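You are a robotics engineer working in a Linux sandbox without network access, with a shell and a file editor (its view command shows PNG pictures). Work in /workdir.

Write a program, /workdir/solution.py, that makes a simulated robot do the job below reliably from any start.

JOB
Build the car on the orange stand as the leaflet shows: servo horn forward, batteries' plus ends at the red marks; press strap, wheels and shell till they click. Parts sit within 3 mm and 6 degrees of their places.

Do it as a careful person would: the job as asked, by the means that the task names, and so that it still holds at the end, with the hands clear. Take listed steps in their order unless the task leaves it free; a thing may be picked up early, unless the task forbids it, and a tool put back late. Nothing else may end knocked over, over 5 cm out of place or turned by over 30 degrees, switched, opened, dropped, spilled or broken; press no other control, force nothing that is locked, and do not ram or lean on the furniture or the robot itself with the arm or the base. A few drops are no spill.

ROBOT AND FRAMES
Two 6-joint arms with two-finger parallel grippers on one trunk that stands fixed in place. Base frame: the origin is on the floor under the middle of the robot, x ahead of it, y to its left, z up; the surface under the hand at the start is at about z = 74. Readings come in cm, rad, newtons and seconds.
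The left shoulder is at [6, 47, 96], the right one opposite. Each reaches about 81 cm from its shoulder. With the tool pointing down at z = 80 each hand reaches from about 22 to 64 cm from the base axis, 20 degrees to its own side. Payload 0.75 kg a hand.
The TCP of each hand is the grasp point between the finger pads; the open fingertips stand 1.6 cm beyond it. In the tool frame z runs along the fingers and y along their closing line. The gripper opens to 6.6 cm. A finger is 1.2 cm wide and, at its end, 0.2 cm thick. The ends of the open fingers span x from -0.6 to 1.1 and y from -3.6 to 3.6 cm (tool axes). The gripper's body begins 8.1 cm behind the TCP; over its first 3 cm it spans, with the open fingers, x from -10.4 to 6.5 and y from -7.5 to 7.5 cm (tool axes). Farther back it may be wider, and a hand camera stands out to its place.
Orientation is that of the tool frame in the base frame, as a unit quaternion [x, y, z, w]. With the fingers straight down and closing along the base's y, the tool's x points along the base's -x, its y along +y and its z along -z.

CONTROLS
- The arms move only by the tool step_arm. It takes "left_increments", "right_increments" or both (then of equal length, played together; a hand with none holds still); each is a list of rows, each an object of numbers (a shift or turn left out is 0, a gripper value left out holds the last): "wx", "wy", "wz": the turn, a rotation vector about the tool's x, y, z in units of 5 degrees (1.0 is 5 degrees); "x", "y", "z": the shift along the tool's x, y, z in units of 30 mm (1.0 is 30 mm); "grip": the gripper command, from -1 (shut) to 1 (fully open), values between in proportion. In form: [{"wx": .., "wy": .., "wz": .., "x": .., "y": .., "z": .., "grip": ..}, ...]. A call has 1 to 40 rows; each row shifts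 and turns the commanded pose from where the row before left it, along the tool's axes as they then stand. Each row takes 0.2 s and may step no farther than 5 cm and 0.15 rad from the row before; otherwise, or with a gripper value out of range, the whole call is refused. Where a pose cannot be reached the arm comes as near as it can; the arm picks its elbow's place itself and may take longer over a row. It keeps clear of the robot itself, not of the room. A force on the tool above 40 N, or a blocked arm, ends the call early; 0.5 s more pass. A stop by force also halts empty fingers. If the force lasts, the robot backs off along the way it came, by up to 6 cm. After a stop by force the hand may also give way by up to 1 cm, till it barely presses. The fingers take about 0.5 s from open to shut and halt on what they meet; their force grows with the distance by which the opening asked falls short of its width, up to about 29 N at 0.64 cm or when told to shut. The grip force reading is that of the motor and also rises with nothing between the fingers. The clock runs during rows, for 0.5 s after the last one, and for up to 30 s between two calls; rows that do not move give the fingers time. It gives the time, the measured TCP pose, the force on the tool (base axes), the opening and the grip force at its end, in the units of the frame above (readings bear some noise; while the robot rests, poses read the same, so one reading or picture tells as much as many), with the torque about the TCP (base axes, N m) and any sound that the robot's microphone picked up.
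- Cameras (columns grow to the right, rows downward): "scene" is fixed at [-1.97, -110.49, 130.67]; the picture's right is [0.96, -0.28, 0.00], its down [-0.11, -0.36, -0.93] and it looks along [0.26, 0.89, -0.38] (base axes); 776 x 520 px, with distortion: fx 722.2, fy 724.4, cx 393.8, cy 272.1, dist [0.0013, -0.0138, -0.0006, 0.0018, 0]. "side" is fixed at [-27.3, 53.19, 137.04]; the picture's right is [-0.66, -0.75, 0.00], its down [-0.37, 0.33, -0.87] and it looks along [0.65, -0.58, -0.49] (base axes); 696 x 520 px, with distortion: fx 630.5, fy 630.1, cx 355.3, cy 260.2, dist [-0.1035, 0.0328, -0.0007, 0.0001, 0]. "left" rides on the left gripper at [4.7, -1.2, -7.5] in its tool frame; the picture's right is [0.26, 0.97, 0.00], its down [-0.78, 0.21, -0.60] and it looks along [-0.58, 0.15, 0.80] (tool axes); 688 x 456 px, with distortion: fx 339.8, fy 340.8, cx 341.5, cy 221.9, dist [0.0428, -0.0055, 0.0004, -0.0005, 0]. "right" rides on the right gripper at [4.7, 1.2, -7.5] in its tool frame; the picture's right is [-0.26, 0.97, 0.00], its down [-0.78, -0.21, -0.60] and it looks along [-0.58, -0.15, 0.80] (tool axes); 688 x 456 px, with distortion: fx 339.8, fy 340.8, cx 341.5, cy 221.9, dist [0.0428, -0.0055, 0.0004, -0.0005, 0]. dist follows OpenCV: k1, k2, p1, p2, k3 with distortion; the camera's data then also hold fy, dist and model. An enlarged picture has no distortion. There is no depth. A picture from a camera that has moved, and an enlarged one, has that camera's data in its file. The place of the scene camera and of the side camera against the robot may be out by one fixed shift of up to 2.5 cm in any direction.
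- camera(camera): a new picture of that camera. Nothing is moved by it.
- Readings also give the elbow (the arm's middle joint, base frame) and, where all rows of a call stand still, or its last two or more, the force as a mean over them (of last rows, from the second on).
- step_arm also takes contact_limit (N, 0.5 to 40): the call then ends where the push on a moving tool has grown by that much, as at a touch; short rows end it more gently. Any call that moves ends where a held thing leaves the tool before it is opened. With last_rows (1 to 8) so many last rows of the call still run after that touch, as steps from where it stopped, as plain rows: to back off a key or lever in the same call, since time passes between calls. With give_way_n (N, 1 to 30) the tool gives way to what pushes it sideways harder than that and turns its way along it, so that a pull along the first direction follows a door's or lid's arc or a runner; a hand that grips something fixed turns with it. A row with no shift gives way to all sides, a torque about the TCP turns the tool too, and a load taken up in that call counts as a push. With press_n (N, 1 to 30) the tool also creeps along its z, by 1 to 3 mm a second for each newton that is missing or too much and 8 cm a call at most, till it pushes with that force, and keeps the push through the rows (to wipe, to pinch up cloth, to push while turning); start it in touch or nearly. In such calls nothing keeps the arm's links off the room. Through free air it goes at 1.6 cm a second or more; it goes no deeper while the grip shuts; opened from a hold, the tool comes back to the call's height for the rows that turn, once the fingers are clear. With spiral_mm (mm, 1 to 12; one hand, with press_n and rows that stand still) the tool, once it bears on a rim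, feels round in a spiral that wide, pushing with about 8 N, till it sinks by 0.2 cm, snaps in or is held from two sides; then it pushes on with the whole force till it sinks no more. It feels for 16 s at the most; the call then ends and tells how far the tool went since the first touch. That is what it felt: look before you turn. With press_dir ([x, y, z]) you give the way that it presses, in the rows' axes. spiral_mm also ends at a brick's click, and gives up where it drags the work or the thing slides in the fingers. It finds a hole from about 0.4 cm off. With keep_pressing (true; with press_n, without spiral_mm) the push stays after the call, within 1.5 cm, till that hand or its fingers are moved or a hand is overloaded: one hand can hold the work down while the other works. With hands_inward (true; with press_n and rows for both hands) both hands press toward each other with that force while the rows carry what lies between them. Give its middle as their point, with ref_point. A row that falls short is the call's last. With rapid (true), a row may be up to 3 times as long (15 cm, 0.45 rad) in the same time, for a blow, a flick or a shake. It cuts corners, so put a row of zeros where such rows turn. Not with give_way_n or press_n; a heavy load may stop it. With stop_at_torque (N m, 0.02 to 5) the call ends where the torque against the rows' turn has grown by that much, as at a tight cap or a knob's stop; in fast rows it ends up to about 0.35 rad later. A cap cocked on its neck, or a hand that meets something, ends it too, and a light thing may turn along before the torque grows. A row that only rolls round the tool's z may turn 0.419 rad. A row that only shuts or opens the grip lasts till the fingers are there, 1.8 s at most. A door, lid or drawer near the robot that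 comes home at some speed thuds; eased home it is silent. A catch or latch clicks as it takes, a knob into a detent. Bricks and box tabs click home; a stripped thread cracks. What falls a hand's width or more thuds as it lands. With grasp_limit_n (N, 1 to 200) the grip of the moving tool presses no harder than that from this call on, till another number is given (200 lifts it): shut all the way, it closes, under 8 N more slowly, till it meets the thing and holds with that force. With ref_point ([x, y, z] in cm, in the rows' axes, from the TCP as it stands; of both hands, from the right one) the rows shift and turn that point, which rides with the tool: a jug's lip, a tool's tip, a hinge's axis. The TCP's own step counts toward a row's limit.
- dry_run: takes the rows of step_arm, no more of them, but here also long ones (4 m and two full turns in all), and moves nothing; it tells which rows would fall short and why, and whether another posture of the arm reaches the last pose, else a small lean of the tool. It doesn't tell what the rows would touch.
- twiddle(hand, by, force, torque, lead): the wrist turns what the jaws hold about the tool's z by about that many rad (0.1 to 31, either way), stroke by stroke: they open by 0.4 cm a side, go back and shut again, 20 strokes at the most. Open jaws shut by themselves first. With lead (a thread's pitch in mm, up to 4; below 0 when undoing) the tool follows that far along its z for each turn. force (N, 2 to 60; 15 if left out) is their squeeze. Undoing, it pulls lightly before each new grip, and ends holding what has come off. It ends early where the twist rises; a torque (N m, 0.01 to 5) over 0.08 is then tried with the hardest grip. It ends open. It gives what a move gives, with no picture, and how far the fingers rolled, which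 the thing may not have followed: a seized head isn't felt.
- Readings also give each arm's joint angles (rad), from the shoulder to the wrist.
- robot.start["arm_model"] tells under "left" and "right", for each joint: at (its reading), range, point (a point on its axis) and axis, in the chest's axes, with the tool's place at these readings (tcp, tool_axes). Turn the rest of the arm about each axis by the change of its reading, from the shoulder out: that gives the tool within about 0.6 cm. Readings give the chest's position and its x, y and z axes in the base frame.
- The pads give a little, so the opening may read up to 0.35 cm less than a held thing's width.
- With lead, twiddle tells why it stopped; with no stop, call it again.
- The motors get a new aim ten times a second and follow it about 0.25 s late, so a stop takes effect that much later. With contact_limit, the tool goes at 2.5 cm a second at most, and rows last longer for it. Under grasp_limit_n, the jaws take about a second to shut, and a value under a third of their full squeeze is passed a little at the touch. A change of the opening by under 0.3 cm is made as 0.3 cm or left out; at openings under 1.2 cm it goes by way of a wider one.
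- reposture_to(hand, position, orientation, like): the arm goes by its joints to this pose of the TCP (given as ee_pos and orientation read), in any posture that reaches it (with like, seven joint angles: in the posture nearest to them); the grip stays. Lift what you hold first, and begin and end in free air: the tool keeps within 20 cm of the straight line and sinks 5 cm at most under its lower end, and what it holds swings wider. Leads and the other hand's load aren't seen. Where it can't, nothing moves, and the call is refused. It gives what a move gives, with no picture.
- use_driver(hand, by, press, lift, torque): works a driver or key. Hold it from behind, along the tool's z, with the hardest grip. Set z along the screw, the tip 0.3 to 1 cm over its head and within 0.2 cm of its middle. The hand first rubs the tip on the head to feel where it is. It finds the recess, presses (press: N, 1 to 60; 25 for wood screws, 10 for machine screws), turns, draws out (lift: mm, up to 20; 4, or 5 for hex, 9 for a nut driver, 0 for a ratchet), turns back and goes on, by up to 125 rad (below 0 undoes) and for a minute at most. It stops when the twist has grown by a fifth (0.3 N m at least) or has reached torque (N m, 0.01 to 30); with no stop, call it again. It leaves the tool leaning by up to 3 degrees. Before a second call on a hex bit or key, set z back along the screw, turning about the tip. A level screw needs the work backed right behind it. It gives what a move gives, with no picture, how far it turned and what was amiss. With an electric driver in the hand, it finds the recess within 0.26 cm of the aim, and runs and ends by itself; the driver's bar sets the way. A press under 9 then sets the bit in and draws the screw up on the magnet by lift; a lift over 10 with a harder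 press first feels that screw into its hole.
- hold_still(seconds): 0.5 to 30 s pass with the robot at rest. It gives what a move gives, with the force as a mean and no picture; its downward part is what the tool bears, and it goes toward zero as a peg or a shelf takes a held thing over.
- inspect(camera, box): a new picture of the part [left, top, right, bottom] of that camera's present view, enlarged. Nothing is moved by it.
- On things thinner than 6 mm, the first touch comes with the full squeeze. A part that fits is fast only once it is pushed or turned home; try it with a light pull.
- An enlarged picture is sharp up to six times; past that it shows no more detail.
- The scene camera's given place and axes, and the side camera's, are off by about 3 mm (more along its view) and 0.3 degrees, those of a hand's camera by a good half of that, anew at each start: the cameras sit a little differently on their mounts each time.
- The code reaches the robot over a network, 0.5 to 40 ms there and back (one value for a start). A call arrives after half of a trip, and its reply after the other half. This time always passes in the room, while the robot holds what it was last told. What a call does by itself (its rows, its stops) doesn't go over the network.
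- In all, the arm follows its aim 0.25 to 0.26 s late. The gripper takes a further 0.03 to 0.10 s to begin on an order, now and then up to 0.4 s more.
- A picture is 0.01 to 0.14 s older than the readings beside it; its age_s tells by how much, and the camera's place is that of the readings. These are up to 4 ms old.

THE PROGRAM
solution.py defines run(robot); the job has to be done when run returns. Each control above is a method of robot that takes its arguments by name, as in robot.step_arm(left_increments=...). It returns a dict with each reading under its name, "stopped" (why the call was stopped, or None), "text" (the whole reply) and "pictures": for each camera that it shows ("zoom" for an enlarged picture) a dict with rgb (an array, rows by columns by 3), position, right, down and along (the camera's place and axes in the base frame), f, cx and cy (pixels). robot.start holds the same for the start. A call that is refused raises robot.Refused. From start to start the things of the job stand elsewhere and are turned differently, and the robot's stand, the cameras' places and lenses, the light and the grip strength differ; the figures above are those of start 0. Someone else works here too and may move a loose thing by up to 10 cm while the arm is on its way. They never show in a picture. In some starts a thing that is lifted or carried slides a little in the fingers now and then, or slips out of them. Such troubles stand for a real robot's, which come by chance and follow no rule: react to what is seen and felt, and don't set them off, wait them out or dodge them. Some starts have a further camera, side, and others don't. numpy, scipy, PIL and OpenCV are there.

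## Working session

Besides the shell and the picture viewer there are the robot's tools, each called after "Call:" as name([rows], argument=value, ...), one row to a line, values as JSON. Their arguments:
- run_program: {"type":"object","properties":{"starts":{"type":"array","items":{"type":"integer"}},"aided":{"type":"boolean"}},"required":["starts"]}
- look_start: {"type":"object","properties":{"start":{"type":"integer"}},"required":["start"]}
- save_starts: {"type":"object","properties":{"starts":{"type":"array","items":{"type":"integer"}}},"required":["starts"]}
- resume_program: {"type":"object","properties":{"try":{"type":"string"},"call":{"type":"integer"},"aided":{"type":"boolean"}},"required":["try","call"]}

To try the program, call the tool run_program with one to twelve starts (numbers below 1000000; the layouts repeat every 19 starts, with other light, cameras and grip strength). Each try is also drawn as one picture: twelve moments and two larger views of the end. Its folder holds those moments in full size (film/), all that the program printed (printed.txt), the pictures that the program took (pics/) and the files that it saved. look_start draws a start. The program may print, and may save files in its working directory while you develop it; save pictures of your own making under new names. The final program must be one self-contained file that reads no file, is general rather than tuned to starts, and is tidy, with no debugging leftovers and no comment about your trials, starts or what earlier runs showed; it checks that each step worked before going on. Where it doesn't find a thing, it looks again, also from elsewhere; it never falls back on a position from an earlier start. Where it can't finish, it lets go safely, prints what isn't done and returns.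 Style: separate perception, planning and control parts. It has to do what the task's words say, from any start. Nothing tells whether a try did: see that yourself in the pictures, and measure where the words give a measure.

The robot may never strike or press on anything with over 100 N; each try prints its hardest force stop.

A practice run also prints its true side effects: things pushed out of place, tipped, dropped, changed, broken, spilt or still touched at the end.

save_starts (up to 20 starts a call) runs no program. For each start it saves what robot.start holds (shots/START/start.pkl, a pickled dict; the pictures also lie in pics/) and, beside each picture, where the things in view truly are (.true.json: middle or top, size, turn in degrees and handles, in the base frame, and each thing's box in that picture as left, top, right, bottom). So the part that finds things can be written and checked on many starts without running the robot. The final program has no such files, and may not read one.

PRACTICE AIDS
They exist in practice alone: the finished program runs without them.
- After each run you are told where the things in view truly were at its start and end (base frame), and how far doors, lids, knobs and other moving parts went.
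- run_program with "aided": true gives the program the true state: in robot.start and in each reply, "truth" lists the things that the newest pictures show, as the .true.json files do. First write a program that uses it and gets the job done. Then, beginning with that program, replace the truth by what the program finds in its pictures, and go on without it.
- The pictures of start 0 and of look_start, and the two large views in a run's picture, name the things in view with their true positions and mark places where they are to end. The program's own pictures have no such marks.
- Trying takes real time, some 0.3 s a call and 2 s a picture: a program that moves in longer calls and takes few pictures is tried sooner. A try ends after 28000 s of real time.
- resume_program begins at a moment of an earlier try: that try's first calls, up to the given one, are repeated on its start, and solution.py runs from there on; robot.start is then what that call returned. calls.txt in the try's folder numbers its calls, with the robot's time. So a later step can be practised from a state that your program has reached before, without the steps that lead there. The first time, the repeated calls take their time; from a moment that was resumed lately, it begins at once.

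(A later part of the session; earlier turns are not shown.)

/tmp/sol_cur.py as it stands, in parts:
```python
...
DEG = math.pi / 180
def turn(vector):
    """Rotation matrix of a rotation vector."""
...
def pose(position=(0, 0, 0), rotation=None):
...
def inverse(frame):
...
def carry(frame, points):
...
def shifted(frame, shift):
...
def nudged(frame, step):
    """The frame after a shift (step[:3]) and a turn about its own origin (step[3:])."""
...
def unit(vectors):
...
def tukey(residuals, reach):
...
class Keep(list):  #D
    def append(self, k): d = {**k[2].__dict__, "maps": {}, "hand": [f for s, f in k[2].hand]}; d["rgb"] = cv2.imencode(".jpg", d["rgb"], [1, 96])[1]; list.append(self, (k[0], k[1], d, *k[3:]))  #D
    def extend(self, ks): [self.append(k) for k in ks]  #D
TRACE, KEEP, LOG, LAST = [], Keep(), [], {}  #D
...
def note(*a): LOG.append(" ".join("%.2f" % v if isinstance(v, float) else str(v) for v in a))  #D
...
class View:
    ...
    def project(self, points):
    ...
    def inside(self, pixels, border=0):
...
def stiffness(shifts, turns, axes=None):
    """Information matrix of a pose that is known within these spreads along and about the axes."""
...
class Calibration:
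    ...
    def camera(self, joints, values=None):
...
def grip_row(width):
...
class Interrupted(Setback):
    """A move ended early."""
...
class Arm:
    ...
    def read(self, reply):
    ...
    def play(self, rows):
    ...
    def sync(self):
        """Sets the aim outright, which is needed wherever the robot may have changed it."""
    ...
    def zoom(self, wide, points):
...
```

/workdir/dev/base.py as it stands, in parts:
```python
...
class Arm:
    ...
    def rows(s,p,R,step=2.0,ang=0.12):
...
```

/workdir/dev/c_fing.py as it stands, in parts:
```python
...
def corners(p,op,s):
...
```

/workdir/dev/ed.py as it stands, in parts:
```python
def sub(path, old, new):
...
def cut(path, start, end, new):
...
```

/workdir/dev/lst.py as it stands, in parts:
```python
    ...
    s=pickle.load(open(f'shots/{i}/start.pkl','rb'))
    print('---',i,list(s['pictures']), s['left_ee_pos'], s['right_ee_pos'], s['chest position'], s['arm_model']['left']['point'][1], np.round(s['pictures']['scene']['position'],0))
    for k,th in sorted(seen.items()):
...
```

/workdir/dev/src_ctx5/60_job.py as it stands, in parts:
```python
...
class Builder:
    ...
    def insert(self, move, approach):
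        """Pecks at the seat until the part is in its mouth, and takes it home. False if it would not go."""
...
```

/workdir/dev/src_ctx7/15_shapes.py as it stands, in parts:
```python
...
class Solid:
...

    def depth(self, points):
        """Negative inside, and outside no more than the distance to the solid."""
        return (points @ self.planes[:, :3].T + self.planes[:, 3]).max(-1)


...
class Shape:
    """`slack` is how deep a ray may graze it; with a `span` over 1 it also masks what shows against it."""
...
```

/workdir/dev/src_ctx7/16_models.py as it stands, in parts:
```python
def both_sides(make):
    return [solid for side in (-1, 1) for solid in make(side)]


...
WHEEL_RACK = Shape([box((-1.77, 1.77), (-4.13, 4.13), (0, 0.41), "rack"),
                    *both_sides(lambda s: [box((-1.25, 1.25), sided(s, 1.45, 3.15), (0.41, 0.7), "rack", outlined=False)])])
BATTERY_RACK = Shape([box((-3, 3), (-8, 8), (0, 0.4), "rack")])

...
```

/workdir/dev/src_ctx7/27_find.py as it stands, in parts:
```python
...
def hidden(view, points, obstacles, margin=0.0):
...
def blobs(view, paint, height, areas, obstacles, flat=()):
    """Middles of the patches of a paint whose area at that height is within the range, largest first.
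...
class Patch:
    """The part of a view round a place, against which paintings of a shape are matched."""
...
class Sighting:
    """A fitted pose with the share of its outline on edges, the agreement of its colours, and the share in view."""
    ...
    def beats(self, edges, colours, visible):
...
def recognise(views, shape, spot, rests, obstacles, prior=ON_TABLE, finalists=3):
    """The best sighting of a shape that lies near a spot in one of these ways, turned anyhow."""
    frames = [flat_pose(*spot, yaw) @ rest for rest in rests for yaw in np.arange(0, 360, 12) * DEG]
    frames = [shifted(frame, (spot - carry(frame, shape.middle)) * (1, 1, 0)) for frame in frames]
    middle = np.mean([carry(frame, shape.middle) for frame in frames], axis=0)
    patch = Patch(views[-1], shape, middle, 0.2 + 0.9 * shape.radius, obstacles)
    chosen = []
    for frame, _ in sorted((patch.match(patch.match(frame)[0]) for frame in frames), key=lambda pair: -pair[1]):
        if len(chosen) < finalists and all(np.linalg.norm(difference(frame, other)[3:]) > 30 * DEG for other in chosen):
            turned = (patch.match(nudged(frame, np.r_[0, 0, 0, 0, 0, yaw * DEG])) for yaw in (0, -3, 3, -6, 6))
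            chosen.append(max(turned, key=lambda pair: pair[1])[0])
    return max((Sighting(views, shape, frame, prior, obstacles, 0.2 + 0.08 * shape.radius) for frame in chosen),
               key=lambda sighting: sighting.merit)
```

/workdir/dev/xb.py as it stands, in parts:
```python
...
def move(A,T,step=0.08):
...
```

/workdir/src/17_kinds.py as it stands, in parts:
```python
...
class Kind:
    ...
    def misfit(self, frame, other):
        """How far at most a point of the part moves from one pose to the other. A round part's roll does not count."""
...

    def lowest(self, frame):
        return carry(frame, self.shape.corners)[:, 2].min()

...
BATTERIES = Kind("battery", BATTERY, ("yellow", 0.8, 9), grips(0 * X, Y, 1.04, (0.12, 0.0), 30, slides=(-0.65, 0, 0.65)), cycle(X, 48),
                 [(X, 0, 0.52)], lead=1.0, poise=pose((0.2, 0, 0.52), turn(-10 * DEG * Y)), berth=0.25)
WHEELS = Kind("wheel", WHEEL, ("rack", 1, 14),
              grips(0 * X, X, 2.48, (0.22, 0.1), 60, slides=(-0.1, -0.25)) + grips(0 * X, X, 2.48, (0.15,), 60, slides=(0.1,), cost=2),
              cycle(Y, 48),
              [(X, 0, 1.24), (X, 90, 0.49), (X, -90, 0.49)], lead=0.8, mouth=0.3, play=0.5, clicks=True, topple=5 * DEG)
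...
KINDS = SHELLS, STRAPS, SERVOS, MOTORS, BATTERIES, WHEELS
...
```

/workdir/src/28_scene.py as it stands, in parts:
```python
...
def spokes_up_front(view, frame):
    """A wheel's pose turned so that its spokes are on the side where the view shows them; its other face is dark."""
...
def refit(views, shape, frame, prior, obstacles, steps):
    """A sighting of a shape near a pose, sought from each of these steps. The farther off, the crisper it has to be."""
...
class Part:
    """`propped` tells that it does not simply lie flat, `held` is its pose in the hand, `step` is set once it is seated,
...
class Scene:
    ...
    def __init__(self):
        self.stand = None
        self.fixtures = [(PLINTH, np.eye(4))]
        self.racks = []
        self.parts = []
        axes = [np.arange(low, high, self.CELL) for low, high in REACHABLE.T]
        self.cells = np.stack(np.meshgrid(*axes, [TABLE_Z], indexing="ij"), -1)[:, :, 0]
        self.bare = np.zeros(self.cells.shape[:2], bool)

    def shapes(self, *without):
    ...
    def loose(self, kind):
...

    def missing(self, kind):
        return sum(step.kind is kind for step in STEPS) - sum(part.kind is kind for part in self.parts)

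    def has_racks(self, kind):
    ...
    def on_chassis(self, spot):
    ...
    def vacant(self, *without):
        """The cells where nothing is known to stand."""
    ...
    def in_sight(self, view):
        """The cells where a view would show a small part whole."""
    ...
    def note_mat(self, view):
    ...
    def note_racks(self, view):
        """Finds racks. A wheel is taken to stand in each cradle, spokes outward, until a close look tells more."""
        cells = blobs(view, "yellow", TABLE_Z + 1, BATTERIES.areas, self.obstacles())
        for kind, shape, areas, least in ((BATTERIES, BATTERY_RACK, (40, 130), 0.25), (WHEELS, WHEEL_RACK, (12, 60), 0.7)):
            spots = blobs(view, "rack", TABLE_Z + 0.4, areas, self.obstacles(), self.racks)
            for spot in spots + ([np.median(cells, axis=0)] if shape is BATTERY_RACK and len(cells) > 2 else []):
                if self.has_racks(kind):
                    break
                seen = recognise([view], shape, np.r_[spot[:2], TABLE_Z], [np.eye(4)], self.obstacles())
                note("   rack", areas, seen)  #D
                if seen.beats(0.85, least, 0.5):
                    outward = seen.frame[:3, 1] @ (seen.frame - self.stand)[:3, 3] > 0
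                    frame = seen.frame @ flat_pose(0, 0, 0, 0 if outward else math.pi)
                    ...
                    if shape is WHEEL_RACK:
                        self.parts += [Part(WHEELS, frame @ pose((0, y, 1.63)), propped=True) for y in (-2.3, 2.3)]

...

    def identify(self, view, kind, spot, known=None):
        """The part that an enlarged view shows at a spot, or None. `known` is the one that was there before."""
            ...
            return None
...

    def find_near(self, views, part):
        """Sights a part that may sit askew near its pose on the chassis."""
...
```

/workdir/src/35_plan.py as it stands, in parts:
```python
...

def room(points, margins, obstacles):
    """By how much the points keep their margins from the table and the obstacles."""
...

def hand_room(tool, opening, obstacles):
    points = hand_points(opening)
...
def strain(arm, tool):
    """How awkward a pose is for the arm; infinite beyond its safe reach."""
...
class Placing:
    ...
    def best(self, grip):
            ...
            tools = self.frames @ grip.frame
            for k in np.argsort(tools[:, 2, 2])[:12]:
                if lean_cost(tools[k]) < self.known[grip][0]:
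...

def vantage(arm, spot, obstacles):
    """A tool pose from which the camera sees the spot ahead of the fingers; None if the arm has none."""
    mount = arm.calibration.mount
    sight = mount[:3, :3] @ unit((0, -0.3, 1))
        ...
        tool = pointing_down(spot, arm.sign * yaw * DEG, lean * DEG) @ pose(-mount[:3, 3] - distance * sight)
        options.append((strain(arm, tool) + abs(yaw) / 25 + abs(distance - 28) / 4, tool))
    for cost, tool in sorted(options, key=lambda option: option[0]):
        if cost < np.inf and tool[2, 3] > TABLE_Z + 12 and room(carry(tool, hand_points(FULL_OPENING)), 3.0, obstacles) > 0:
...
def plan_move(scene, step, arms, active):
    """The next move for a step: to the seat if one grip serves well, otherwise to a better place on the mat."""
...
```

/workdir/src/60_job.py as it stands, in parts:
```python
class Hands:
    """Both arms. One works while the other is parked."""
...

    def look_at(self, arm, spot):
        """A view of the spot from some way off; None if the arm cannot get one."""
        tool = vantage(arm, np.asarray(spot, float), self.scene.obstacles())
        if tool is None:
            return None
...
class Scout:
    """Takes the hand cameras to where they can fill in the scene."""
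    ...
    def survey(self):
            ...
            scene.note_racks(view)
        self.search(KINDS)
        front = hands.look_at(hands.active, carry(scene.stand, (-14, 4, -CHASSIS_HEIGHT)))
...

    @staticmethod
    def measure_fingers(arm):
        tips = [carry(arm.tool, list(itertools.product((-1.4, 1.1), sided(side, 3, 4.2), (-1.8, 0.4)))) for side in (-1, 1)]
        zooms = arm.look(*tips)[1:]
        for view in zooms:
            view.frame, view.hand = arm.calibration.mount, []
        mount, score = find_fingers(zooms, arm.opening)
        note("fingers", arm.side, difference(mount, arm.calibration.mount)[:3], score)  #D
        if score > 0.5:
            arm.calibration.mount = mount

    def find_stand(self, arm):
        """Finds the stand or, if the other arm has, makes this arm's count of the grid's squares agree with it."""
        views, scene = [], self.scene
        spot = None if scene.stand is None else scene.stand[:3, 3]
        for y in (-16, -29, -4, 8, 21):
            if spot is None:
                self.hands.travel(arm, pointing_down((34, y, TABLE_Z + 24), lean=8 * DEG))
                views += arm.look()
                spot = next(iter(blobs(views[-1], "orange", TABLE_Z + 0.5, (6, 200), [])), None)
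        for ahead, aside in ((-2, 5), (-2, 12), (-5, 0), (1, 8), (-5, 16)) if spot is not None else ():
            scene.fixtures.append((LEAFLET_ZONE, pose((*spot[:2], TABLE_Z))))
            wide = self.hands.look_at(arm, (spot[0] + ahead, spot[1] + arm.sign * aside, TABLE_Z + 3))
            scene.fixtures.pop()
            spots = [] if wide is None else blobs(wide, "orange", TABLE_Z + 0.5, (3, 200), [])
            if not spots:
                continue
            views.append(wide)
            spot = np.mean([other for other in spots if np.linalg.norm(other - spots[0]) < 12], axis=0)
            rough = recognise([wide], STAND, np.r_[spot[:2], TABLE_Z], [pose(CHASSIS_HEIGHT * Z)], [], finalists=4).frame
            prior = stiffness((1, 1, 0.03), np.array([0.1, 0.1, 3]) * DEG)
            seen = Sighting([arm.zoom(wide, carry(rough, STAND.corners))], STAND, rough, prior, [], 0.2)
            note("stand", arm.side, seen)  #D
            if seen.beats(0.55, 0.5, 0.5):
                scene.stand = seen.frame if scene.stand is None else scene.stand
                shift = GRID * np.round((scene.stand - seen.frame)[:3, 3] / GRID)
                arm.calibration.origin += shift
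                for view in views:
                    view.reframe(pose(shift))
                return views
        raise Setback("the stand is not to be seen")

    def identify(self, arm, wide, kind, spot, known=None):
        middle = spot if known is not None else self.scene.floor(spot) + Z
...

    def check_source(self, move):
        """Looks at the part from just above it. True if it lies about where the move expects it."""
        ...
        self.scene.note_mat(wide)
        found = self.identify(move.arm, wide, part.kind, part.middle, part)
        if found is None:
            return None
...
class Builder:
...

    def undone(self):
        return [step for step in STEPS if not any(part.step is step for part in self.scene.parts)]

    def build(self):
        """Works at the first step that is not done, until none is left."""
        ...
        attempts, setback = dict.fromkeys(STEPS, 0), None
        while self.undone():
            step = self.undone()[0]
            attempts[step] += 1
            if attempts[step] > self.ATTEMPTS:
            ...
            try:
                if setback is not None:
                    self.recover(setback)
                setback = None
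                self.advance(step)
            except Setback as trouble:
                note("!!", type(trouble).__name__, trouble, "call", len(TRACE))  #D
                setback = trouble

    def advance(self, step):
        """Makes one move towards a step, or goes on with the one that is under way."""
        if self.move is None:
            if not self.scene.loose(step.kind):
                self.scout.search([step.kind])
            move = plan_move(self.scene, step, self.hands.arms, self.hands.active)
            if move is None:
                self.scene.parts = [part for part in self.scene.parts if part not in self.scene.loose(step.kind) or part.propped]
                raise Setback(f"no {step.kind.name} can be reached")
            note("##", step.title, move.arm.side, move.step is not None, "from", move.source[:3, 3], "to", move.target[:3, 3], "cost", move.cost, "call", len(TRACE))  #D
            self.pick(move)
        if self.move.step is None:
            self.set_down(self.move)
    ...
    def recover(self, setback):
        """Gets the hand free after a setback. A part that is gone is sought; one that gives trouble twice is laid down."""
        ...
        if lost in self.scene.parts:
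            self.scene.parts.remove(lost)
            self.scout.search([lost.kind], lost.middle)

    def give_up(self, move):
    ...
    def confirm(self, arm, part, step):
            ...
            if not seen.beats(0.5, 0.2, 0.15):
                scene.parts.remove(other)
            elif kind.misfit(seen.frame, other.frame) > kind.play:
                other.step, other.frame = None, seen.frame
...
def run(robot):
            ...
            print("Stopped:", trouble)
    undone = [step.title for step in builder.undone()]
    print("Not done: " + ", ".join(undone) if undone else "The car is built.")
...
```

```bash
cd /workdir/dev; cat > /tmp/e6.py <<'EOF'
from ed import *
sub('35_plan.py','np.argsort(tools[:, 2, 2])[:12]:','np.argsort(tools[:, 2, 2]):')
sub('15_shapes.py','''    def depth(self, points):
        heights''','''    def painted(self, paint):
        return Shape([s for s in self.solids if s.paint == paint])

    def depth(self, points):
        heights''')
sub('17_kinds.py','''    def lowest(self, frame):''','''    def attitudes(self):
        """Turns of the part that leave no gap of more than some 15 degrees among all that it can have."""
        ups = []
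        for up in unit(sorted(itertools.product(range(-3, 4), repeat=3), key=lambda v: (np.abs(v).sum(), -v[2]))[1:]):
            if all((self.twins[:, :3, :3] @ up @ other).max() < math.cos(17 * DEG) for other in ups):
                ups.append(up)
        return [turn(yaw * DEG * Z) @ Rotation.align_vectors([Z], [up])[0].as_matrix() for up in ups for yaw in range(0, 360, 20)]

    def lowest(self, frame):''')
sub('27_find.py','''    return max((Sighting(views, shape, frame, prior, obstacles, 0.2 + 0.08 * shape.radius) for frame in chosen),
               key=lambda sighting: sighting.merit)
''','''    return max((Sighting(views, shape, frame, prior, obstacles, 0.2 + 0.08 * shape.radius) for frame in chosen),
               key=lambda sighting: sighting.merit)


def recognise_askew(views, kind, spot, obstacles):
    """Sightings from two sides of a part that lies near a spot in any attitude."""
    shape, eyes = kind.shape, np.array([view.frame[:3, 3] for view in views])
    patches = [Patch(view, shape, spot, 1.5 + 0.6 * shape.radius, obstacles) for view in views]

    def match(frame):
        slid, scores = zip(*(patch.match(frame) for patch in patches))
        sights = unit([carry(other, shape.middle) for other in slid] - eyes)
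        across = np.eye(3) - sights[:, :, None] * sights[:, None]
        middle = np.linalg.solve(across.sum(0), np.einsum("kij,kj->i", across, eyes))
        miss = np.linalg.norm(across[0] @ (middle - eyes[0]))
        return shifted(frame, middle - carry(frame, shape.middle)), sum(scores) * tukey(miss, 0.4 * shape.radius)

    def best(frames):
        return sorted(map(match, frames), key=lambda pair: -pair[1])

    chosen = []
    for frame, _ in best(frame for frame, _ in best(pose(spot - way @ shape.middle, way) for way in kind.attitudes())[:150]):
        if len(chosen) < 10 and all(kind.misfit(frame, other) > 0.5 * shape.radius for other in chosen):
            chosen.append(frame)
    for span in (9 * DEG, 5 * DEG, 3 * DEG):
        chosen = [best(nudged(frame, np.r_[0, 0, 0, span * axis]) for axis in (0 * X, X, Y, Z, -X, -Y, -Z))[0][0] for frame in chosen]
    return [Sighting(views, shape, frame, stiffness(0.5, 10 * DEG), obstacles, 0.2 + 0.06 * shape.radius) for frame in chosen]
''')
cut('28_scene.py','''    def identify(self, view, kind''','''    def find_near''','''    def spots_on_chassis(self, view, kind):
        """Places on the chassis where a view shows more of a kind's paint than the known things account for."""
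        alike = [(shape if shape is kind.shape else shape.painted(kind.paint), frame) for shape, frame in self.obstacles()
                 if shape is kind.shape or kind.paint in shape.paints]
        return [spot for spot in blobs(view, kind.paint, self.stand[2, 3] + 1, kind.areas, [], alike) if self.on_chassis(spot)]

    def identify(self, view, kind, spot, known=None):
        """The part that an enlarged view shows at a spot, or None. `known` is the one that was there before."""
        obstacles, floor, sightings = self.obstacles(known), self.floor(spot), []
        if known is not None and known.propped:
            steps = [np.r_[0.4 * shift, 0, 0, 0] for shift in (0 * X, X, Y, -X, -Y)]
            sightings.append(refit([view], kind.shape, known.frame, stiffness((0.1, 0.1, 0.03), 1.5 * DEG), obstacles, steps))
        for rests, finalists in ((kind.rests[:1], 3), (kind.rests[1:], 5)):
            if rests and not any(seen.merit > 1.3 for seen in sightings) and not self.on_chassis(spot):
                sightings.append(recognise([view], kind.shape, floor, rests, obstacles, finalists=finalists))
        seen = max(sightings, key=lambda seen: seen.merit)
        note("   see", kind.name, seen)  #D
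        KEEP.append(("identify", kind.name, view, seen.frame, spot))  #D
        if not seen.beats(0.55, 0.1, 0.55 if known is None else 0.3) or seen.merit < 0.88:
            return None
        frame = spokes_up_front(view, seen.frame) if kind is WHEELS else seen.frame
        return Part(kind, frame, known is not None and known.propped and seen is sightings[0])

    def identify_askew(self, views, kind, spot):
        """The part that enlarged views from two sides show near a spot, lying on anything and anyhow; or None."""
        known = self.obstacles()
        fellows = [(kind.backdrop, part.frame) for part in self.parts if part.kind is kind]
        sightings = [seen for seen in recognise_askew(views, kind, spot, known + fellows)
                     if -0.3 < room(carry(seen.frame, np.vstack([kind.shape.middle, kind.shape.corners[::2]])), 0, known) < 1.0]
        seen = max(sightings, key=lambda seen: seen.merit + seen.crispness, default=None)
        note("   askew", kind.name, seen, LAST.get("truth") and [(t["centre"], t["tilt"], t["yaw"]) for t in LAST["truth"] if kind.name in t["name"].split()[-1]])  #D
        KEEP.extend(("askew", kind.name, view, pose(spot) if seen is None else seen.frame, spot, [(p.kind.name, p.frame) for p in self.parts], self.stand, self.racks) for view in views)  #D
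        if seen is None or not seen.beats(0.55, 0.1, 0.3) or seen.merit < 0.88:
            return None
        return Part(kind, spokes_up_front(views[0], seen.frame) if kind is WHEELS else seen.frame, True)

''')
sub('35_plan.py','''def vantage(arm, spot, obstacles):
    """A tool pose from which the camera sees the spot ahead of the fingers; None if the arm has none."""
''','''def vantage(arm, spot, obstacles, unlike=None):
    """A tool pose from which the camera sees the spot ahead of the fingers, and from another side than the view `unlike`;
    None if the arm has none."""
''')
sub('35_plan.py','''        options.append((strain(arm, tool) + abs(yaw) / 25 + abs(distance - 28) / 4, tool))
''','''        if unlike is None or tool[:3, :3] @ sight @ unit(spot - unlike.frame[:3, 3]) < math.cos(22 * DEG):
            options.append((strain(arm, tool) + abs(yaw) / 25 + abs(distance - 28) / 4, tool))
''')
sub('60_job.py','''    def look_at(self, arm, spot):
        """A view of the spot from some way off; None if the arm cannot get one."""
        tool = vantage(arm, np.asarray(spot, float), self.scene.obstacles())
''','''    def look_at(self, arm, spot, unlike=None):
        """A view of the spot from some way off; None if the arm cannot get one."""
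        tool = vantage(arm, np.asarray(spot, float), self.scene.obstacles(), unlike)
''')
cut('60_job.py','''    def identify(self, arm, wide''','''    def check_source''','''    @staticmethod
    def enlarge(arm, wide, kind, middle, extra=0.0):
        reach = 1.5 * kind.shape.radius * np.array([1, 1, 0.5]) + extra
        return arm.zoom(wide, middle + reach * np.vstack([np.eye(3), -np.eye(3)]))

    def notice(self, arm, wide, kinds):
        """Adds to the scene the parts of these kinds that a view shows lying flat."""
        scene = self.scene
        scene.note_mat(wide)
        scene.note_racks(wide)
        for kind in kinds:
            ready = kind not in (BATTERIES, WHEELS) or scene.has_racks(kind)
            for spot in scene.spots(wide, kind)[:6] if ready and scene.missing(kind) else ():
                if scene.missing(kind) and not hidden(wide, spot[None], scene.shapes(), 0.3)[0]:
                    scene.parts += filter(None, [scene.identify(self.enlarge(arm, wide, kind, scene.floor(spot) + Z), kind, spot)])

    def notice_askew(self, arm, wide, kind):
        """Looks from a second side at what else in a view may be a part of this kind."""
        scene = self.scene
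        spots = scene.spots_on_chassis(wide, kind)[:2] + scene.spots(wide, kind)[:2] + scene.empty_cradles(wide) * (kind is WHEELS)
        for spot, first in [(spot, self.enlarge(arm, wide, kind, spot, 1.0)) for spot in spots]:
            for arm in (self.hands.active, self.hands.other) if scene.missing(kind) else ():
                second = self.hands.look_at(arm, spot, first)
                if second is not None:
                    scene.parts += filter(None, [scene.identify_askew([first, self.enlarge(arm, second, kind, spot, 1.0)], kind, spot)])
                    break

    def search(self, kinds, hint=None):
        """Looks where most is still unseen until all parts of these kinds are found. A hint tells where one was lost."""
        hands, scene = self.hands, self.scene
        centre, spread = (carry(scene.stand, (-4, 6, 0)), 24) if hint is None else (hint, 10)
        odds = scene.vacant() / (1 + (np.linalg.norm((scene.cells - centre)[..., :2], axis=-1) / spread) ** 2) ** 2
        odds *= 0.2 + 0.8 * cv2.dilate(scene.bare.astype(np.uint8), np.ones((21, 21), np.uint8))
        for look in range(self.LOOKS):
            if not any(scene.missing(kind) for kind in kinds):
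                return
            scores = cv2.blur(odds, (41, 21)) * np.where(scene.cells[..., 1] * hands.active.sign > -6, 1, 0.6)
            cell = np.unravel_index((scores * self.chance.uniform(0.9, 1, scores.shape)).argmax(), scores.shape)
            spot = hint if hint is not None and not look else scene.cells[cell]
            arm = hands.active if spot[1] * hands.active.sign > -6 else hands.other
            wide = hands.look_at(arm, spot)
            note(" search", [kind.name for kind in kinds if scene.missing(kind)], spot[:2], arm.side, wide is not None)  #D
            odds *= 1 - 0.7 * np.exp(-(np.linalg.norm(scene.cells - spot, axis=-1) / 8) ** 2)
            if wide is not None:
                KEEP.append(("search", "motor", wide, pose(spot)))  #D
                self.notice(arm, wide, kinds)
                odds[scene.in_sight(wide)] *= 0.05
                if hint is not None and scene.missing(kinds[0]):
                    self.notice_askew(arm, wide, kinds[0])

''')
sub('60_job.py','''        found = self.identify(move.arm, wide, part.kind, part.middle, part)
''','''        found = self.scene.identify(self.enlarge(move.arm, wide, part.kind, part.middle), part.kind, part.middle, part)
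''')
sub('28_scene.py','''    def identify(self, view, kind''','''    def empty_cradles(self, view):
        """The cradles in a view that are not known to hold a wheel, but look as dark as one."""
        spots = [carry(frame, cradle[:3, 3]) for shape, frame in self.racks if shape is WHEEL_RACK for cradle in CRADLES]
        return [spot for spot in spots if view.inside(view.project(spot), 20) and not hidden(view, spot[None] + 0.3 * Z, self.obstacles())[0]]

    def identify(self, view, kind''')
sub('28_scene.py','''[Part(WHEELS, frame @ pose((0, y, 1.63)), propped=True) for y in (-2.3, 2.3)]''','''[Part(WHEELS, frame @ cradle, propped=True) for cradle in CRADLES]''')
sub('16_models.py','''BATTERY_RACK =''','''CRADLES = [pose((0, y, 1.63)) for y in (-2.3, 2.3)]
BATTERY_RACK =''')
EOF
PYTHONPATH=. python /tmp/e6.py; python - <<'EOF'
import sys; sys.path.insert(0,'/workdir/dev')
from ld import *
import time
for k in KINDS:
    t=time.time();print(k.name,len(k.attitudes()),time.time()-t)
EOF
```

```text
shell 1332 0.1228334903717041
strap 684 0.06455087661743164
servo 1332 0.11872363090515137
motor 684 0.06387877464294434
battery 162 0.018802165985107422
wheel 162 0.018301010131835938
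```

```bash
cd /workdir/dev; cat > /tmp/e7.py <<'EOF'
from ed import *
cut('28_scene.py','''    def empty_cradles''','''    def identify(self''','')
sub('28_scene.py','''[Part(WHEELS, frame @ cradle, propped=True) for cradle in CRADLES]''','''[Part(WHEELS, frame @ pose((0, y, 1.63)), propped=True) for y in (-2.3, 2.3)]''')
sub('16_models.py','''CRADLES = [pose((0, y, 1.63)) for y in (-2.3, 2.3)]
''','')
sub('60_job.py',''' + scene.empty_cradles(wide) * (kind is WHEELS)''','')
s=open('/workdir/src/35_plan.py').read()
a=s.index('def room(');b=s.index('def hand_room')
room=s[a:b]
open('/workdir/src/35_plan.py','w').write(s[:a]+s[b:])
sub('15_shapes.py','def both_sides(make):',room+'def both_sides(make):')
sub('28_scene.py','np.vstack([kind.shape.middle, kind.shape.corners[::2]])','np.vstack([kind.shape.middles, kind.shape.corners])')
sub('28_scene.py','''        self.parts = []
        axes''','''        self.parts = []
        self.last_seen = {}
        axes''')
sub('28_scene.py','''    def missing(self, kind):''','''    def forget(self, part):
        self.parts.remove(part)
        self.last_seen[part.kind] = part.middle

    def undone(self):
        return [step for step in STEPS if not any(part.step is step for part in self.parts)]

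    def note_seated(self, part):
        """A part that needs no press may have fallen right into a seat."""
        kind = part.kind
        for step in self.undone():
            if step.kind is kind and not kind.clicks and kind.misfit(part.frame, self.stand @ step.seat) < kind.play:
                part.step, part.frame = step, self.stand @ step.seat

    def missing(self, kind):''')
sub('28_scene.py','''        return Part(kind, spokes_up_front(views[0], seen.frame) if kind is WHEELS else seen.frame, True)
''','''        part = Part(kind, spokes_up_front(views[0], seen.frame) if kind is WHEELS else seen.frame, True)
        self.note_seated(part)
        return part
''')
sub('60_job.py','''    def search(self, kinds, hint=None):
        """Looks where most is still unseen until all parts of these kinds are found. A hint tells where one was lost."""
        hands, scene = self.hands, self.scene
''','''    def search(self, *kinds):
        """Looks where most is still unseen until all parts of these kinds are found, first where one was lost."""
        hands, scene, hint = self.hands, self.scene, self.scene.last_seen.get(kinds[0])
''')
sub('60_job.py','self.search(KINDS)','self.search(*KINDS)')
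cut('60_job.py','''    def undone(self):''','''    def build(self)''','')
sub('60_job.py','''        while self.undone():
            step = self.undone()[0]
''','''        while self.scene.undone():
            step = self.scene.undone()[0]
''')
sub('60_job.py','''                if setback is not None:
                    self.recover(setback)
                setback = None
                self.advance(step)
''','''                if setback is not None:
                    self.recover(setback)
                setback = None
                if self.move is None and not self.scene.loose(step.kind):
                    self.scout.search(step.kind)
                if step in self.scene.undone():
                    self.advance(step)
''')
sub('60_job.py','''            if not self.scene.loose(step.kind):
                self.scout.search([step.kind])
            move = plan_move(self.scene, step, self.hands.arms, self.hands.active)
            if move is None:
                self.scene.parts = [part for part in self.scene.parts if part not in self.scene.loose(step.kind) or part.propped]
''','''            move = plan_move(self.scene, step, self.hands.arms, self.hands.active)
            if move is None:
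                for part in self.scene.loose(step.kind):
                    part.barred = []
                    if not (part.propped and part.kind is WHEELS):
                        self.scene.forget(part)
''')
sub('60_job.py','''            self.scene.parts.remove(lost)
            self.scout.search([lost.kind], lost.middle)
''','''            self.scene.forget(lost)
            self.scout.search(lost.kind)
            if self.scene.missing(lost.kind) and isinstance(setback, Lost):
                self.scene.parts.append(lost)
''')
sub('60_job.py','''                scene.parts.remove(other)
''','''                scene.forget(other)
''')
sub('60_job.py','builder.undone()','builder.scene.undone()')
EOF
PYTHONPATH=. python /tmp/e7.py; cat > x3.py <<'EOF'
"""dev harness: forced drops during carries"""
from xb import *
import traceback,ld,x1
CFG=dict(prob=1.0,kinds=None,seed=0,late=False,last=None,limit=6)
class Done(Exception): pass
def truth(robot,name):
    out={}
    for cam in ('scene','left','right'):
        for t in robot.camera(camera=cam).get('truth') or []:
            if name in t['name'].split()[-1]: out[tuple(t['centre'])]=(tuple(t['centre']),t.get('tilt'),t.get('yaw'))
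    return list(out.values())
def run(robot):
    rng=np.random.default_rng(int(abs(robot.start['left_ee_pos'][0]*100))+CFG['seed']);done=set();box=[]
    travel=ld.Hands.travel;play=ld.Arm.play;advance=ld.Builder.advance;state={}
    def adv(self,step):
        state['step']=step;state['b']=self;state[step]=state.get(step,0)+1
        if CFG['last'] is not None and STEPS.index(step)>CFG['last']: raise Done()
        if state[step]>CFG['limit'] and self.move is None:
            note('@@ SKIP',step.title,truth(robot,step.kind.name))
            if step.kind is BATTERIES or step.kind is WHEELS: raise Done()
            self.scene.parts=[p for p in self.scene.parts if p.kind is not step.kind or p.step]
            p=Part(step.kind,self.scene.stand@step.seat);p.step=step;self.scene.parts.append(p);return
        advance(self,step)
    def trav(self,arm,goal,load=None,opening=None):
        step=state.get('step')
        if load is not None and step not in done and (CFG['kinds'] is None or step.kind.name in CFG['kinds']) and (not CFG['late'] or state['b'].move.step):
            done.add(step);state['arm']=rng.random()<CFG['prob']
        try: travel(self,arm,goal,load,opening)
        finally: state['arm']=False
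    def pl(self,rows):
        if state.get('arm') and len(rows)>5:
            state['arm']=False;k=int(rng.integers(max(1,len(rows)-8) if CFG['late'] else 1,len(rows)-3));rows=[dict(r) for r in rows[:k+3]];w=self.opening
            rows[k].update(grip_row(w+0.9));play(self,rows+[STILL]*3);self.sync();play(self,[grip_row(0)])
            note('@@ drop',state['step'].title,'tool',(inverse(state['b'].scene.stand)@self.tool)[:3,3],truth(robot,state['step'].kind.name),'t',round(time.time()-t0))
            raise Interrupted('forced drop')
        play(self,rows)
    t0=time.time()
    ld.Hands.travel=trav;ld.Arm.play=pl;ld.Builder.advance=adv;ld.Scout.LOOKS=6
    x1.run(robot)
EOF
cat > ../solution.py <<'EOF'
import sys; sys.path.insert(0,'/workdir/dev')
from x1 import run
EOF
python -c "import ld"
```

```text
Traceback (most recent call last):
  File "/tmp/e7.py", line 11, in <module>
    sub('15_shapes.py','def both_sides(make):',room+'def both_sides(make):')
    ~~~^^^^^^^^^^^^^^^^^^^^^^^^^^^^^^^^^^^^^^^^^^^^^^^^^^^^^^^^^^^^^^^^^^^^^
  File "/workdir/dev/ed.py", line 4, in sub
    assert s.count(old)==1, (path, s.count(old), old)
           ^^^^^^^^^^^^^^^
AssertionError: ('/workdir/src/15_shapes.py', 0, 'def both_sides(make):')
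```

```bash
cd /workdir/dev; tail -5 ../src/15_shapes.py | cat -A | cut -c1-80; cat >> ../src/15_shapes.py <<'EOF'
def room(points, margins, obstacles):
    """By how much the points keep their margins from the table and the obstacles, which are shapes with their poses."""
    margins = np.broadcast_to(margins, points.shape[:-1]).ravel()
    points = points.reshape(-1, 3)
    least = (points[:, 2] - TABLE_Z - margins).min()
    gaps = cdist(np.reshape([carry(frame, shape.middle) for shape, frame in obstacles], (-1, 3)), points)
    for (shape, frame), gap, nearest in zip(obstacles, gaps, gaps.min(1)):
        if nearest < shape.radius + 2.5:
            local = (points - frame[:3, 3]) @ frame[:3, :3]
            near = np.nonzero(gap < shape.radius + 2.5)[0]
            near = near[(np.abs(local[near] - shape.middle) < shape.high - shape.middle + 2.5).all(1)]
            if len(near):
                least = min(least, (shape.depth(local[near]) - margins[near]).min())
    return least


EOF
python - <<'EOF'
s=open('/tmp/e7.py').read()
a=s.index("sub('28_scene.py','np.vstack([kind.shape.middle")
open('/tmp/e8.py','w').write('from ed import *\n'+s[a:])
EOF
PYTHONPATH=. python /tmp/e8.py; python -c "import ld"; grep -n "def room" ../src/*.py; timeout 200 python pl.py 3
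```

```text
$
    def hides(self, eye, targets, shrink=0.004):$
        return (self.entries(eye, targets, shrink) < 1).any(1)$
$
$
../src/15_shapes.py:80:def room(points, margins, obstacles):
3 motR1.2 strL~2.6 strR0.6 serR0.2 batR0.4 batR0.5 batR1.4 batR1.0 wheR1.1 wheR0.1 wheR1.7 wheR0.8 sheL~2.7 [26.5 -5.5] sheR0.6 t16
```

Call:
run_program(starts=[114,116,117,120], aided=true)

```text
start 114: the program ran to its end; ended at 1245 s after 699 calls; force stops 14, the hardest at 40 N; side effects: none; picture: runs/030_start114/film.png
truly, at the start (base frame, cm): club motor middle [41.6, 11.0, 74.8], turned 62.0 degrees; steering servo middle [35.3, 7.3, 74.9], turned -17.0 degrees; race battery middle [43.5, -19.6, 74.9], turned 90.0 degrees; race battery middle [43.5, -23.8, 74.9], turned 90.0 degrees; race battery middle [43.5, -28.0, 74.9], turned 90.0 degrees; race battery middle [43.5, -32.2, 74.9], turned 90.0 degrees; motor strap middle [40.7, 2.3, 74.6], turned -160.0 degrees; race wheel middle [29.5, -19.7, 75.6], turned 0.0 degrees; race wheel middle [29.5, -24.3, 75.6], turned 0.0 degrees; race wheel middle [29.5, 14.3, 75.6], turned 180.0 degrees; race wheel middle [29.5, 9.7, 75.6], turned 180.0 degrees; blue body shell middle [41.3, 27.9, 75.9], turned -132.0 degrees; model car leaflet middle [56.2, -8.6, 88.3], turned -88.0 degrees
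truly, at the end (base frame, cm): club motor middle [42.1, -5.0, 80.0], turned -180.0 degrees; steering servo middle [34.0, -5.0, 80.2], turned 90.0 degrees; race battery middle [37.8, -4.3, 79.8], turned -90.0 degrees; race battery middle [37.7, -5.7, 79.8], turned 91.0 degrees; race battery middle [37.7, -3.0, 79.8], turned 91.0 degrees; race battery middle [37.8, -7.0, 79.8], turned -90.0 degrees; motor strap middle [41.8, -5.0, 80.4], turned -90.0 degrees; race wheel middle [34.1, -8.0, 80.0], turned 0.0 degrees; race wheel middle [43.5, -8.0, 80.0], turned 0.0 degrees; race wheel middle [43.5, -2.0, 80.0], turned 180.0 degrees; race wheel middle [34.1, -2.0, 80.0], turned 180.0 degrees; blue body shell middle [38.7, -5.0, 81.1], turned 91.0 degrees; white paint pot middle [53.8, -52.8, 76.2], turned -87.0 degrees; green paint pot middle [53.0, -58.0, 76.2], turned -85.0 degrees; red paint pot middle [58.5, -50.5, 76.2], turned -110.0 degrees; junior prize cup middle [46.5, -72.5, 78.9], turned -81.0 degrees
The car is built.
time 544 sim 1245.0 moves 16 setbacks 1 MB 223

start 116: the program ran to its end; ended at 1771 s after 1003 calls; force stops 13, the hardest at 40 N; side effects: none; picture: runs/030_start116/film.png
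truly, at the start (base frame, cm): club motor middle [56.9, 25.9, 74.8], turned 68.0 degrees; steering servo middle [52.2, 13.5, 74.9], turned -173.0 degrees; race battery middle [53.5, -19.6, 74.9], turned 90.0 degrees; race battery middle [53.5, -23.8, 74.9], turned 90.0 degrees; race battery middle [53.5, -28.0, 74.9], turned 90.0 degrees; race battery middle [53.5, -32.2, 74.9], turned 90.0 degrees; motor strap middle [53.5, 21.0, 74.6], turned 165.0 degrees; race wheel middle [39.5, -19.7, 75.6], turned 0.0 degrees; race wheel middle [39.5, -24.3, 75.6], turned 0.0 degrees; race wheel middle [39.5, 14.3, 75.6], turned 180.0 degrees; race wheel middle [39.5, 9.7, 75.6], turned 180.0 degrees; blue body shell middle [49.6, 3.3, 75.9], turned 88.0 degrees; model car leaflet middle [66.4, -5.0, 88.3], turned -90.0 degrees
truly, at the end (base frame, cm): club motor middle [52.2, -5.0, 80.0], turned 180.0 degrees; steering servo middle [44.0, -5.0, 80.2], turned 90.0 degrees; race battery middle [47.7, -5.7, 79.8], turned 90.0 degrees; race battery middle [47.8, -2.9, 79.8], turned 90.0 degrees; race battery middle [47.8, -4.3, 79.8], turned -90.0 degrees; race battery middle [47.8, -7.1, 79.8], turned -89.0 degrees; motor strap middle [51.8, -5.0, 80.4], turned 90.0 degrees; race wheel middle [44.1, -8.0, 80.0], turned 0.0 degrees; race wheel middle [53.5, -8.0, 80.0], turned 0.0 degrees; race wheel middle [53.5, -2.0, 80.0], turned 180.0 degrees; race wheel middle [44.1, -2.0, 80.0], turned 180.0 degrees; blue body shell middle [48.7, -5.0, 81.1], turned 90.0 degrees; white paint pot middle [63.8, -52.8, 76.2], turned -87.0 degrees; green paint pot middle [63.0, -58.0, 76.2], turned -85.0 degrees; junior prize cup middle [56.5, -72.5, 78.9], turned -81.0 degrees;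 red paint pot middle [68.5, -50.5, 76.2], turned -110.0 degrees
The car is built.
time 725 sim 1770.7 moves 18 setbacks 2 MB 235

start 117: the program ran to its end; ended at 1025 s after 580 calls; force stops 0; side effects: none; picture: runs/030_start117/film.png
truly, at the start (base frame, cm): club motor middle [42.9, 0.6, 74.8], turned -5.0 degrees; steering servo middle [33.8, 1.3, 74.9], turned -98.0 degrees; race battery middle [43.5, -24.6, 74.9], turned 90.0 degrees; race battery middle [43.5, -28.8, 74.9], turned 90.0 degrees; race battery middle [43.5, -33.0, 74.9], turned 90.0 degrees; race battery middle [43.5, -37.2, 74.9], turned 90.0 degrees; motor strap middle [28.1, 18.6, 74.6], turned 37.0 degrees; race wheel middle [29.5, -24.7, 75.6], turned 0.0 degrees; race wheel middle [29.5, -29.3, 75.6], turned 0.0 degrees; race wheel middle [29.5, 9.3, 75.6], turned -180.0 degrees; race wheel middle [29.5, 4.7, 75.6], turned -180.0 degrees; blue body shell middle [47.8, 21.6, 75.9], turned -73.0 degrees; model car leaflet middle [55.8, -8.0, 88.3], turned -87.0 degrees
truly, at the end (base frame, cm): club motor middle [42.1, -9.9, 80.0], turned -180.0 degrees; steering servo middle [34.0, -10.0, 80.2], turned 90.0 degrees; race battery middle [37.8, -7.9, 79.8], turned 90.0 degrees; race battery middle [37.8, -10.7, 79.8], turned 90.0 degrees; race battery middle [37.8, -9.3, 79.8], turned -90.0 degrees; race battery middle [37.7, -12.0, 79.8], turned -90.0 degrees; motor strap middle [41.8, -10.0, 80.4], turned -89.0 degrees; race wheel middle [34.1, -13.0, 80.0], turned 0.0 degrees; race wheel middle [43.5, -13.0, 80.0], turned 0.0 degrees; race wheel middle [43.5, -7.0, 80.0], turned -180.0 degrees; race wheel middle [34.1, -7.0, 80.0], turned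 -180.0 degrees; blue body shell middle [38.7, -10.0, 81.1], turned 90.0 degrees; white paint pot middle [53.8, -57.8, 76.2], turned -87.0 degrees; green paint pot middle [53.0, -63.0, 76.2], turned -85.0 degrees; red paint pot middle [58.5, -55.5, 76.2], turned -110.0 degrees; blue paint pot middle [59.2, -60.0, 76.2], turned -115.0 degrees
The car is built.
time 424 sim 1025.3 moves 15 setbacks 1 MB 228

start 120: the program ran to its end; ended at 826 s after 492 calls; force stops 0; side effects: none; picture: runs/030_start120/film.png
truly, at the start (base frame, cm): club motor middle [29.3, -9.3, 74.8], turned 150.0 degrees; steering servo middle [36.9, -4.7, 74.9], turned -153.0 degrees; race battery middle [43.5, -29.6, 74.9], turned 90.0 degrees; race battery middle [43.5, -33.8, 74.9], turned 90.0 degrees; race battery middle [43.5, -38.0, 74.9], turned 90.0 degrees; race battery middle [43.5, -42.2, 74.9], turned 90.0 degrees; motor strap middle [45.0, -23.0, 74.6], turned -62.0 degrees; race wheel middle [29.5, -29.7, 75.6], turned 0.0 degrees; race wheel middle [29.5, -34.3, 75.6], turned 0.0 degrees; race wheel middle [29.5, 4.3, 75.6], turned 180.0 degrees; race wheel middle [29.5, -0.3, 75.6], turned 180.0 degrees; blue body shell middle [37.2, 14.9, 75.9], turned -127.0 degrees; model car leaflet middle [55.8, -8.6, 88.3], turned -90.0 degrees
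truly, at the end (base frame, cm): club motor middle [42.1, -15.0, 80.0], turned -180.0 degrees; steering servo middle [34.0, -15.0, 80.2], turned 90.0 degrees; race battery middle [37.7, -13.0, 79.8], turned 90.0 degrees; race battery middle [37.7, -15.7, 79.8], turned 90.0 degrees; race battery middle [37.8, -14.4, 79.8], turned -90.0 degrees; race battery middle [37.8, -17.0, 79.8], turned -90.0 degrees; motor strap middle [41.8, -15.0, 80.4], turned -89.0 degrees; race wheel middle [34.1, -18.0, 80.0], turned 0.0 degrees; race wheel middle [43.5, -18.0, 80.0], turned 0.0 degrees; race wheel middle [43.5, -12.0, 80.0], turned -180.0 degrees; race wheel middle [34.1, -12.0, 80.0], turned 180.0 degrees; blue body shell middle [38.7, -15.0, 81.1], turned 90.0 degrees; white paint pot middle [53.8, -62.8, 76.2], turned -87.0 degrees; green paint pot middle [53.0, -68.0, 76.2], turned -85.0 degrees; red paint pot middle [58.5, -60.5, 76.2], turned -110.0 degrees; blue paint pot middle [59.2, -65.0, 76.2], turned -115.0 degrees
The car is built.
time 353 sim 826.4 moves 13 setbacks 0 MB 230
```

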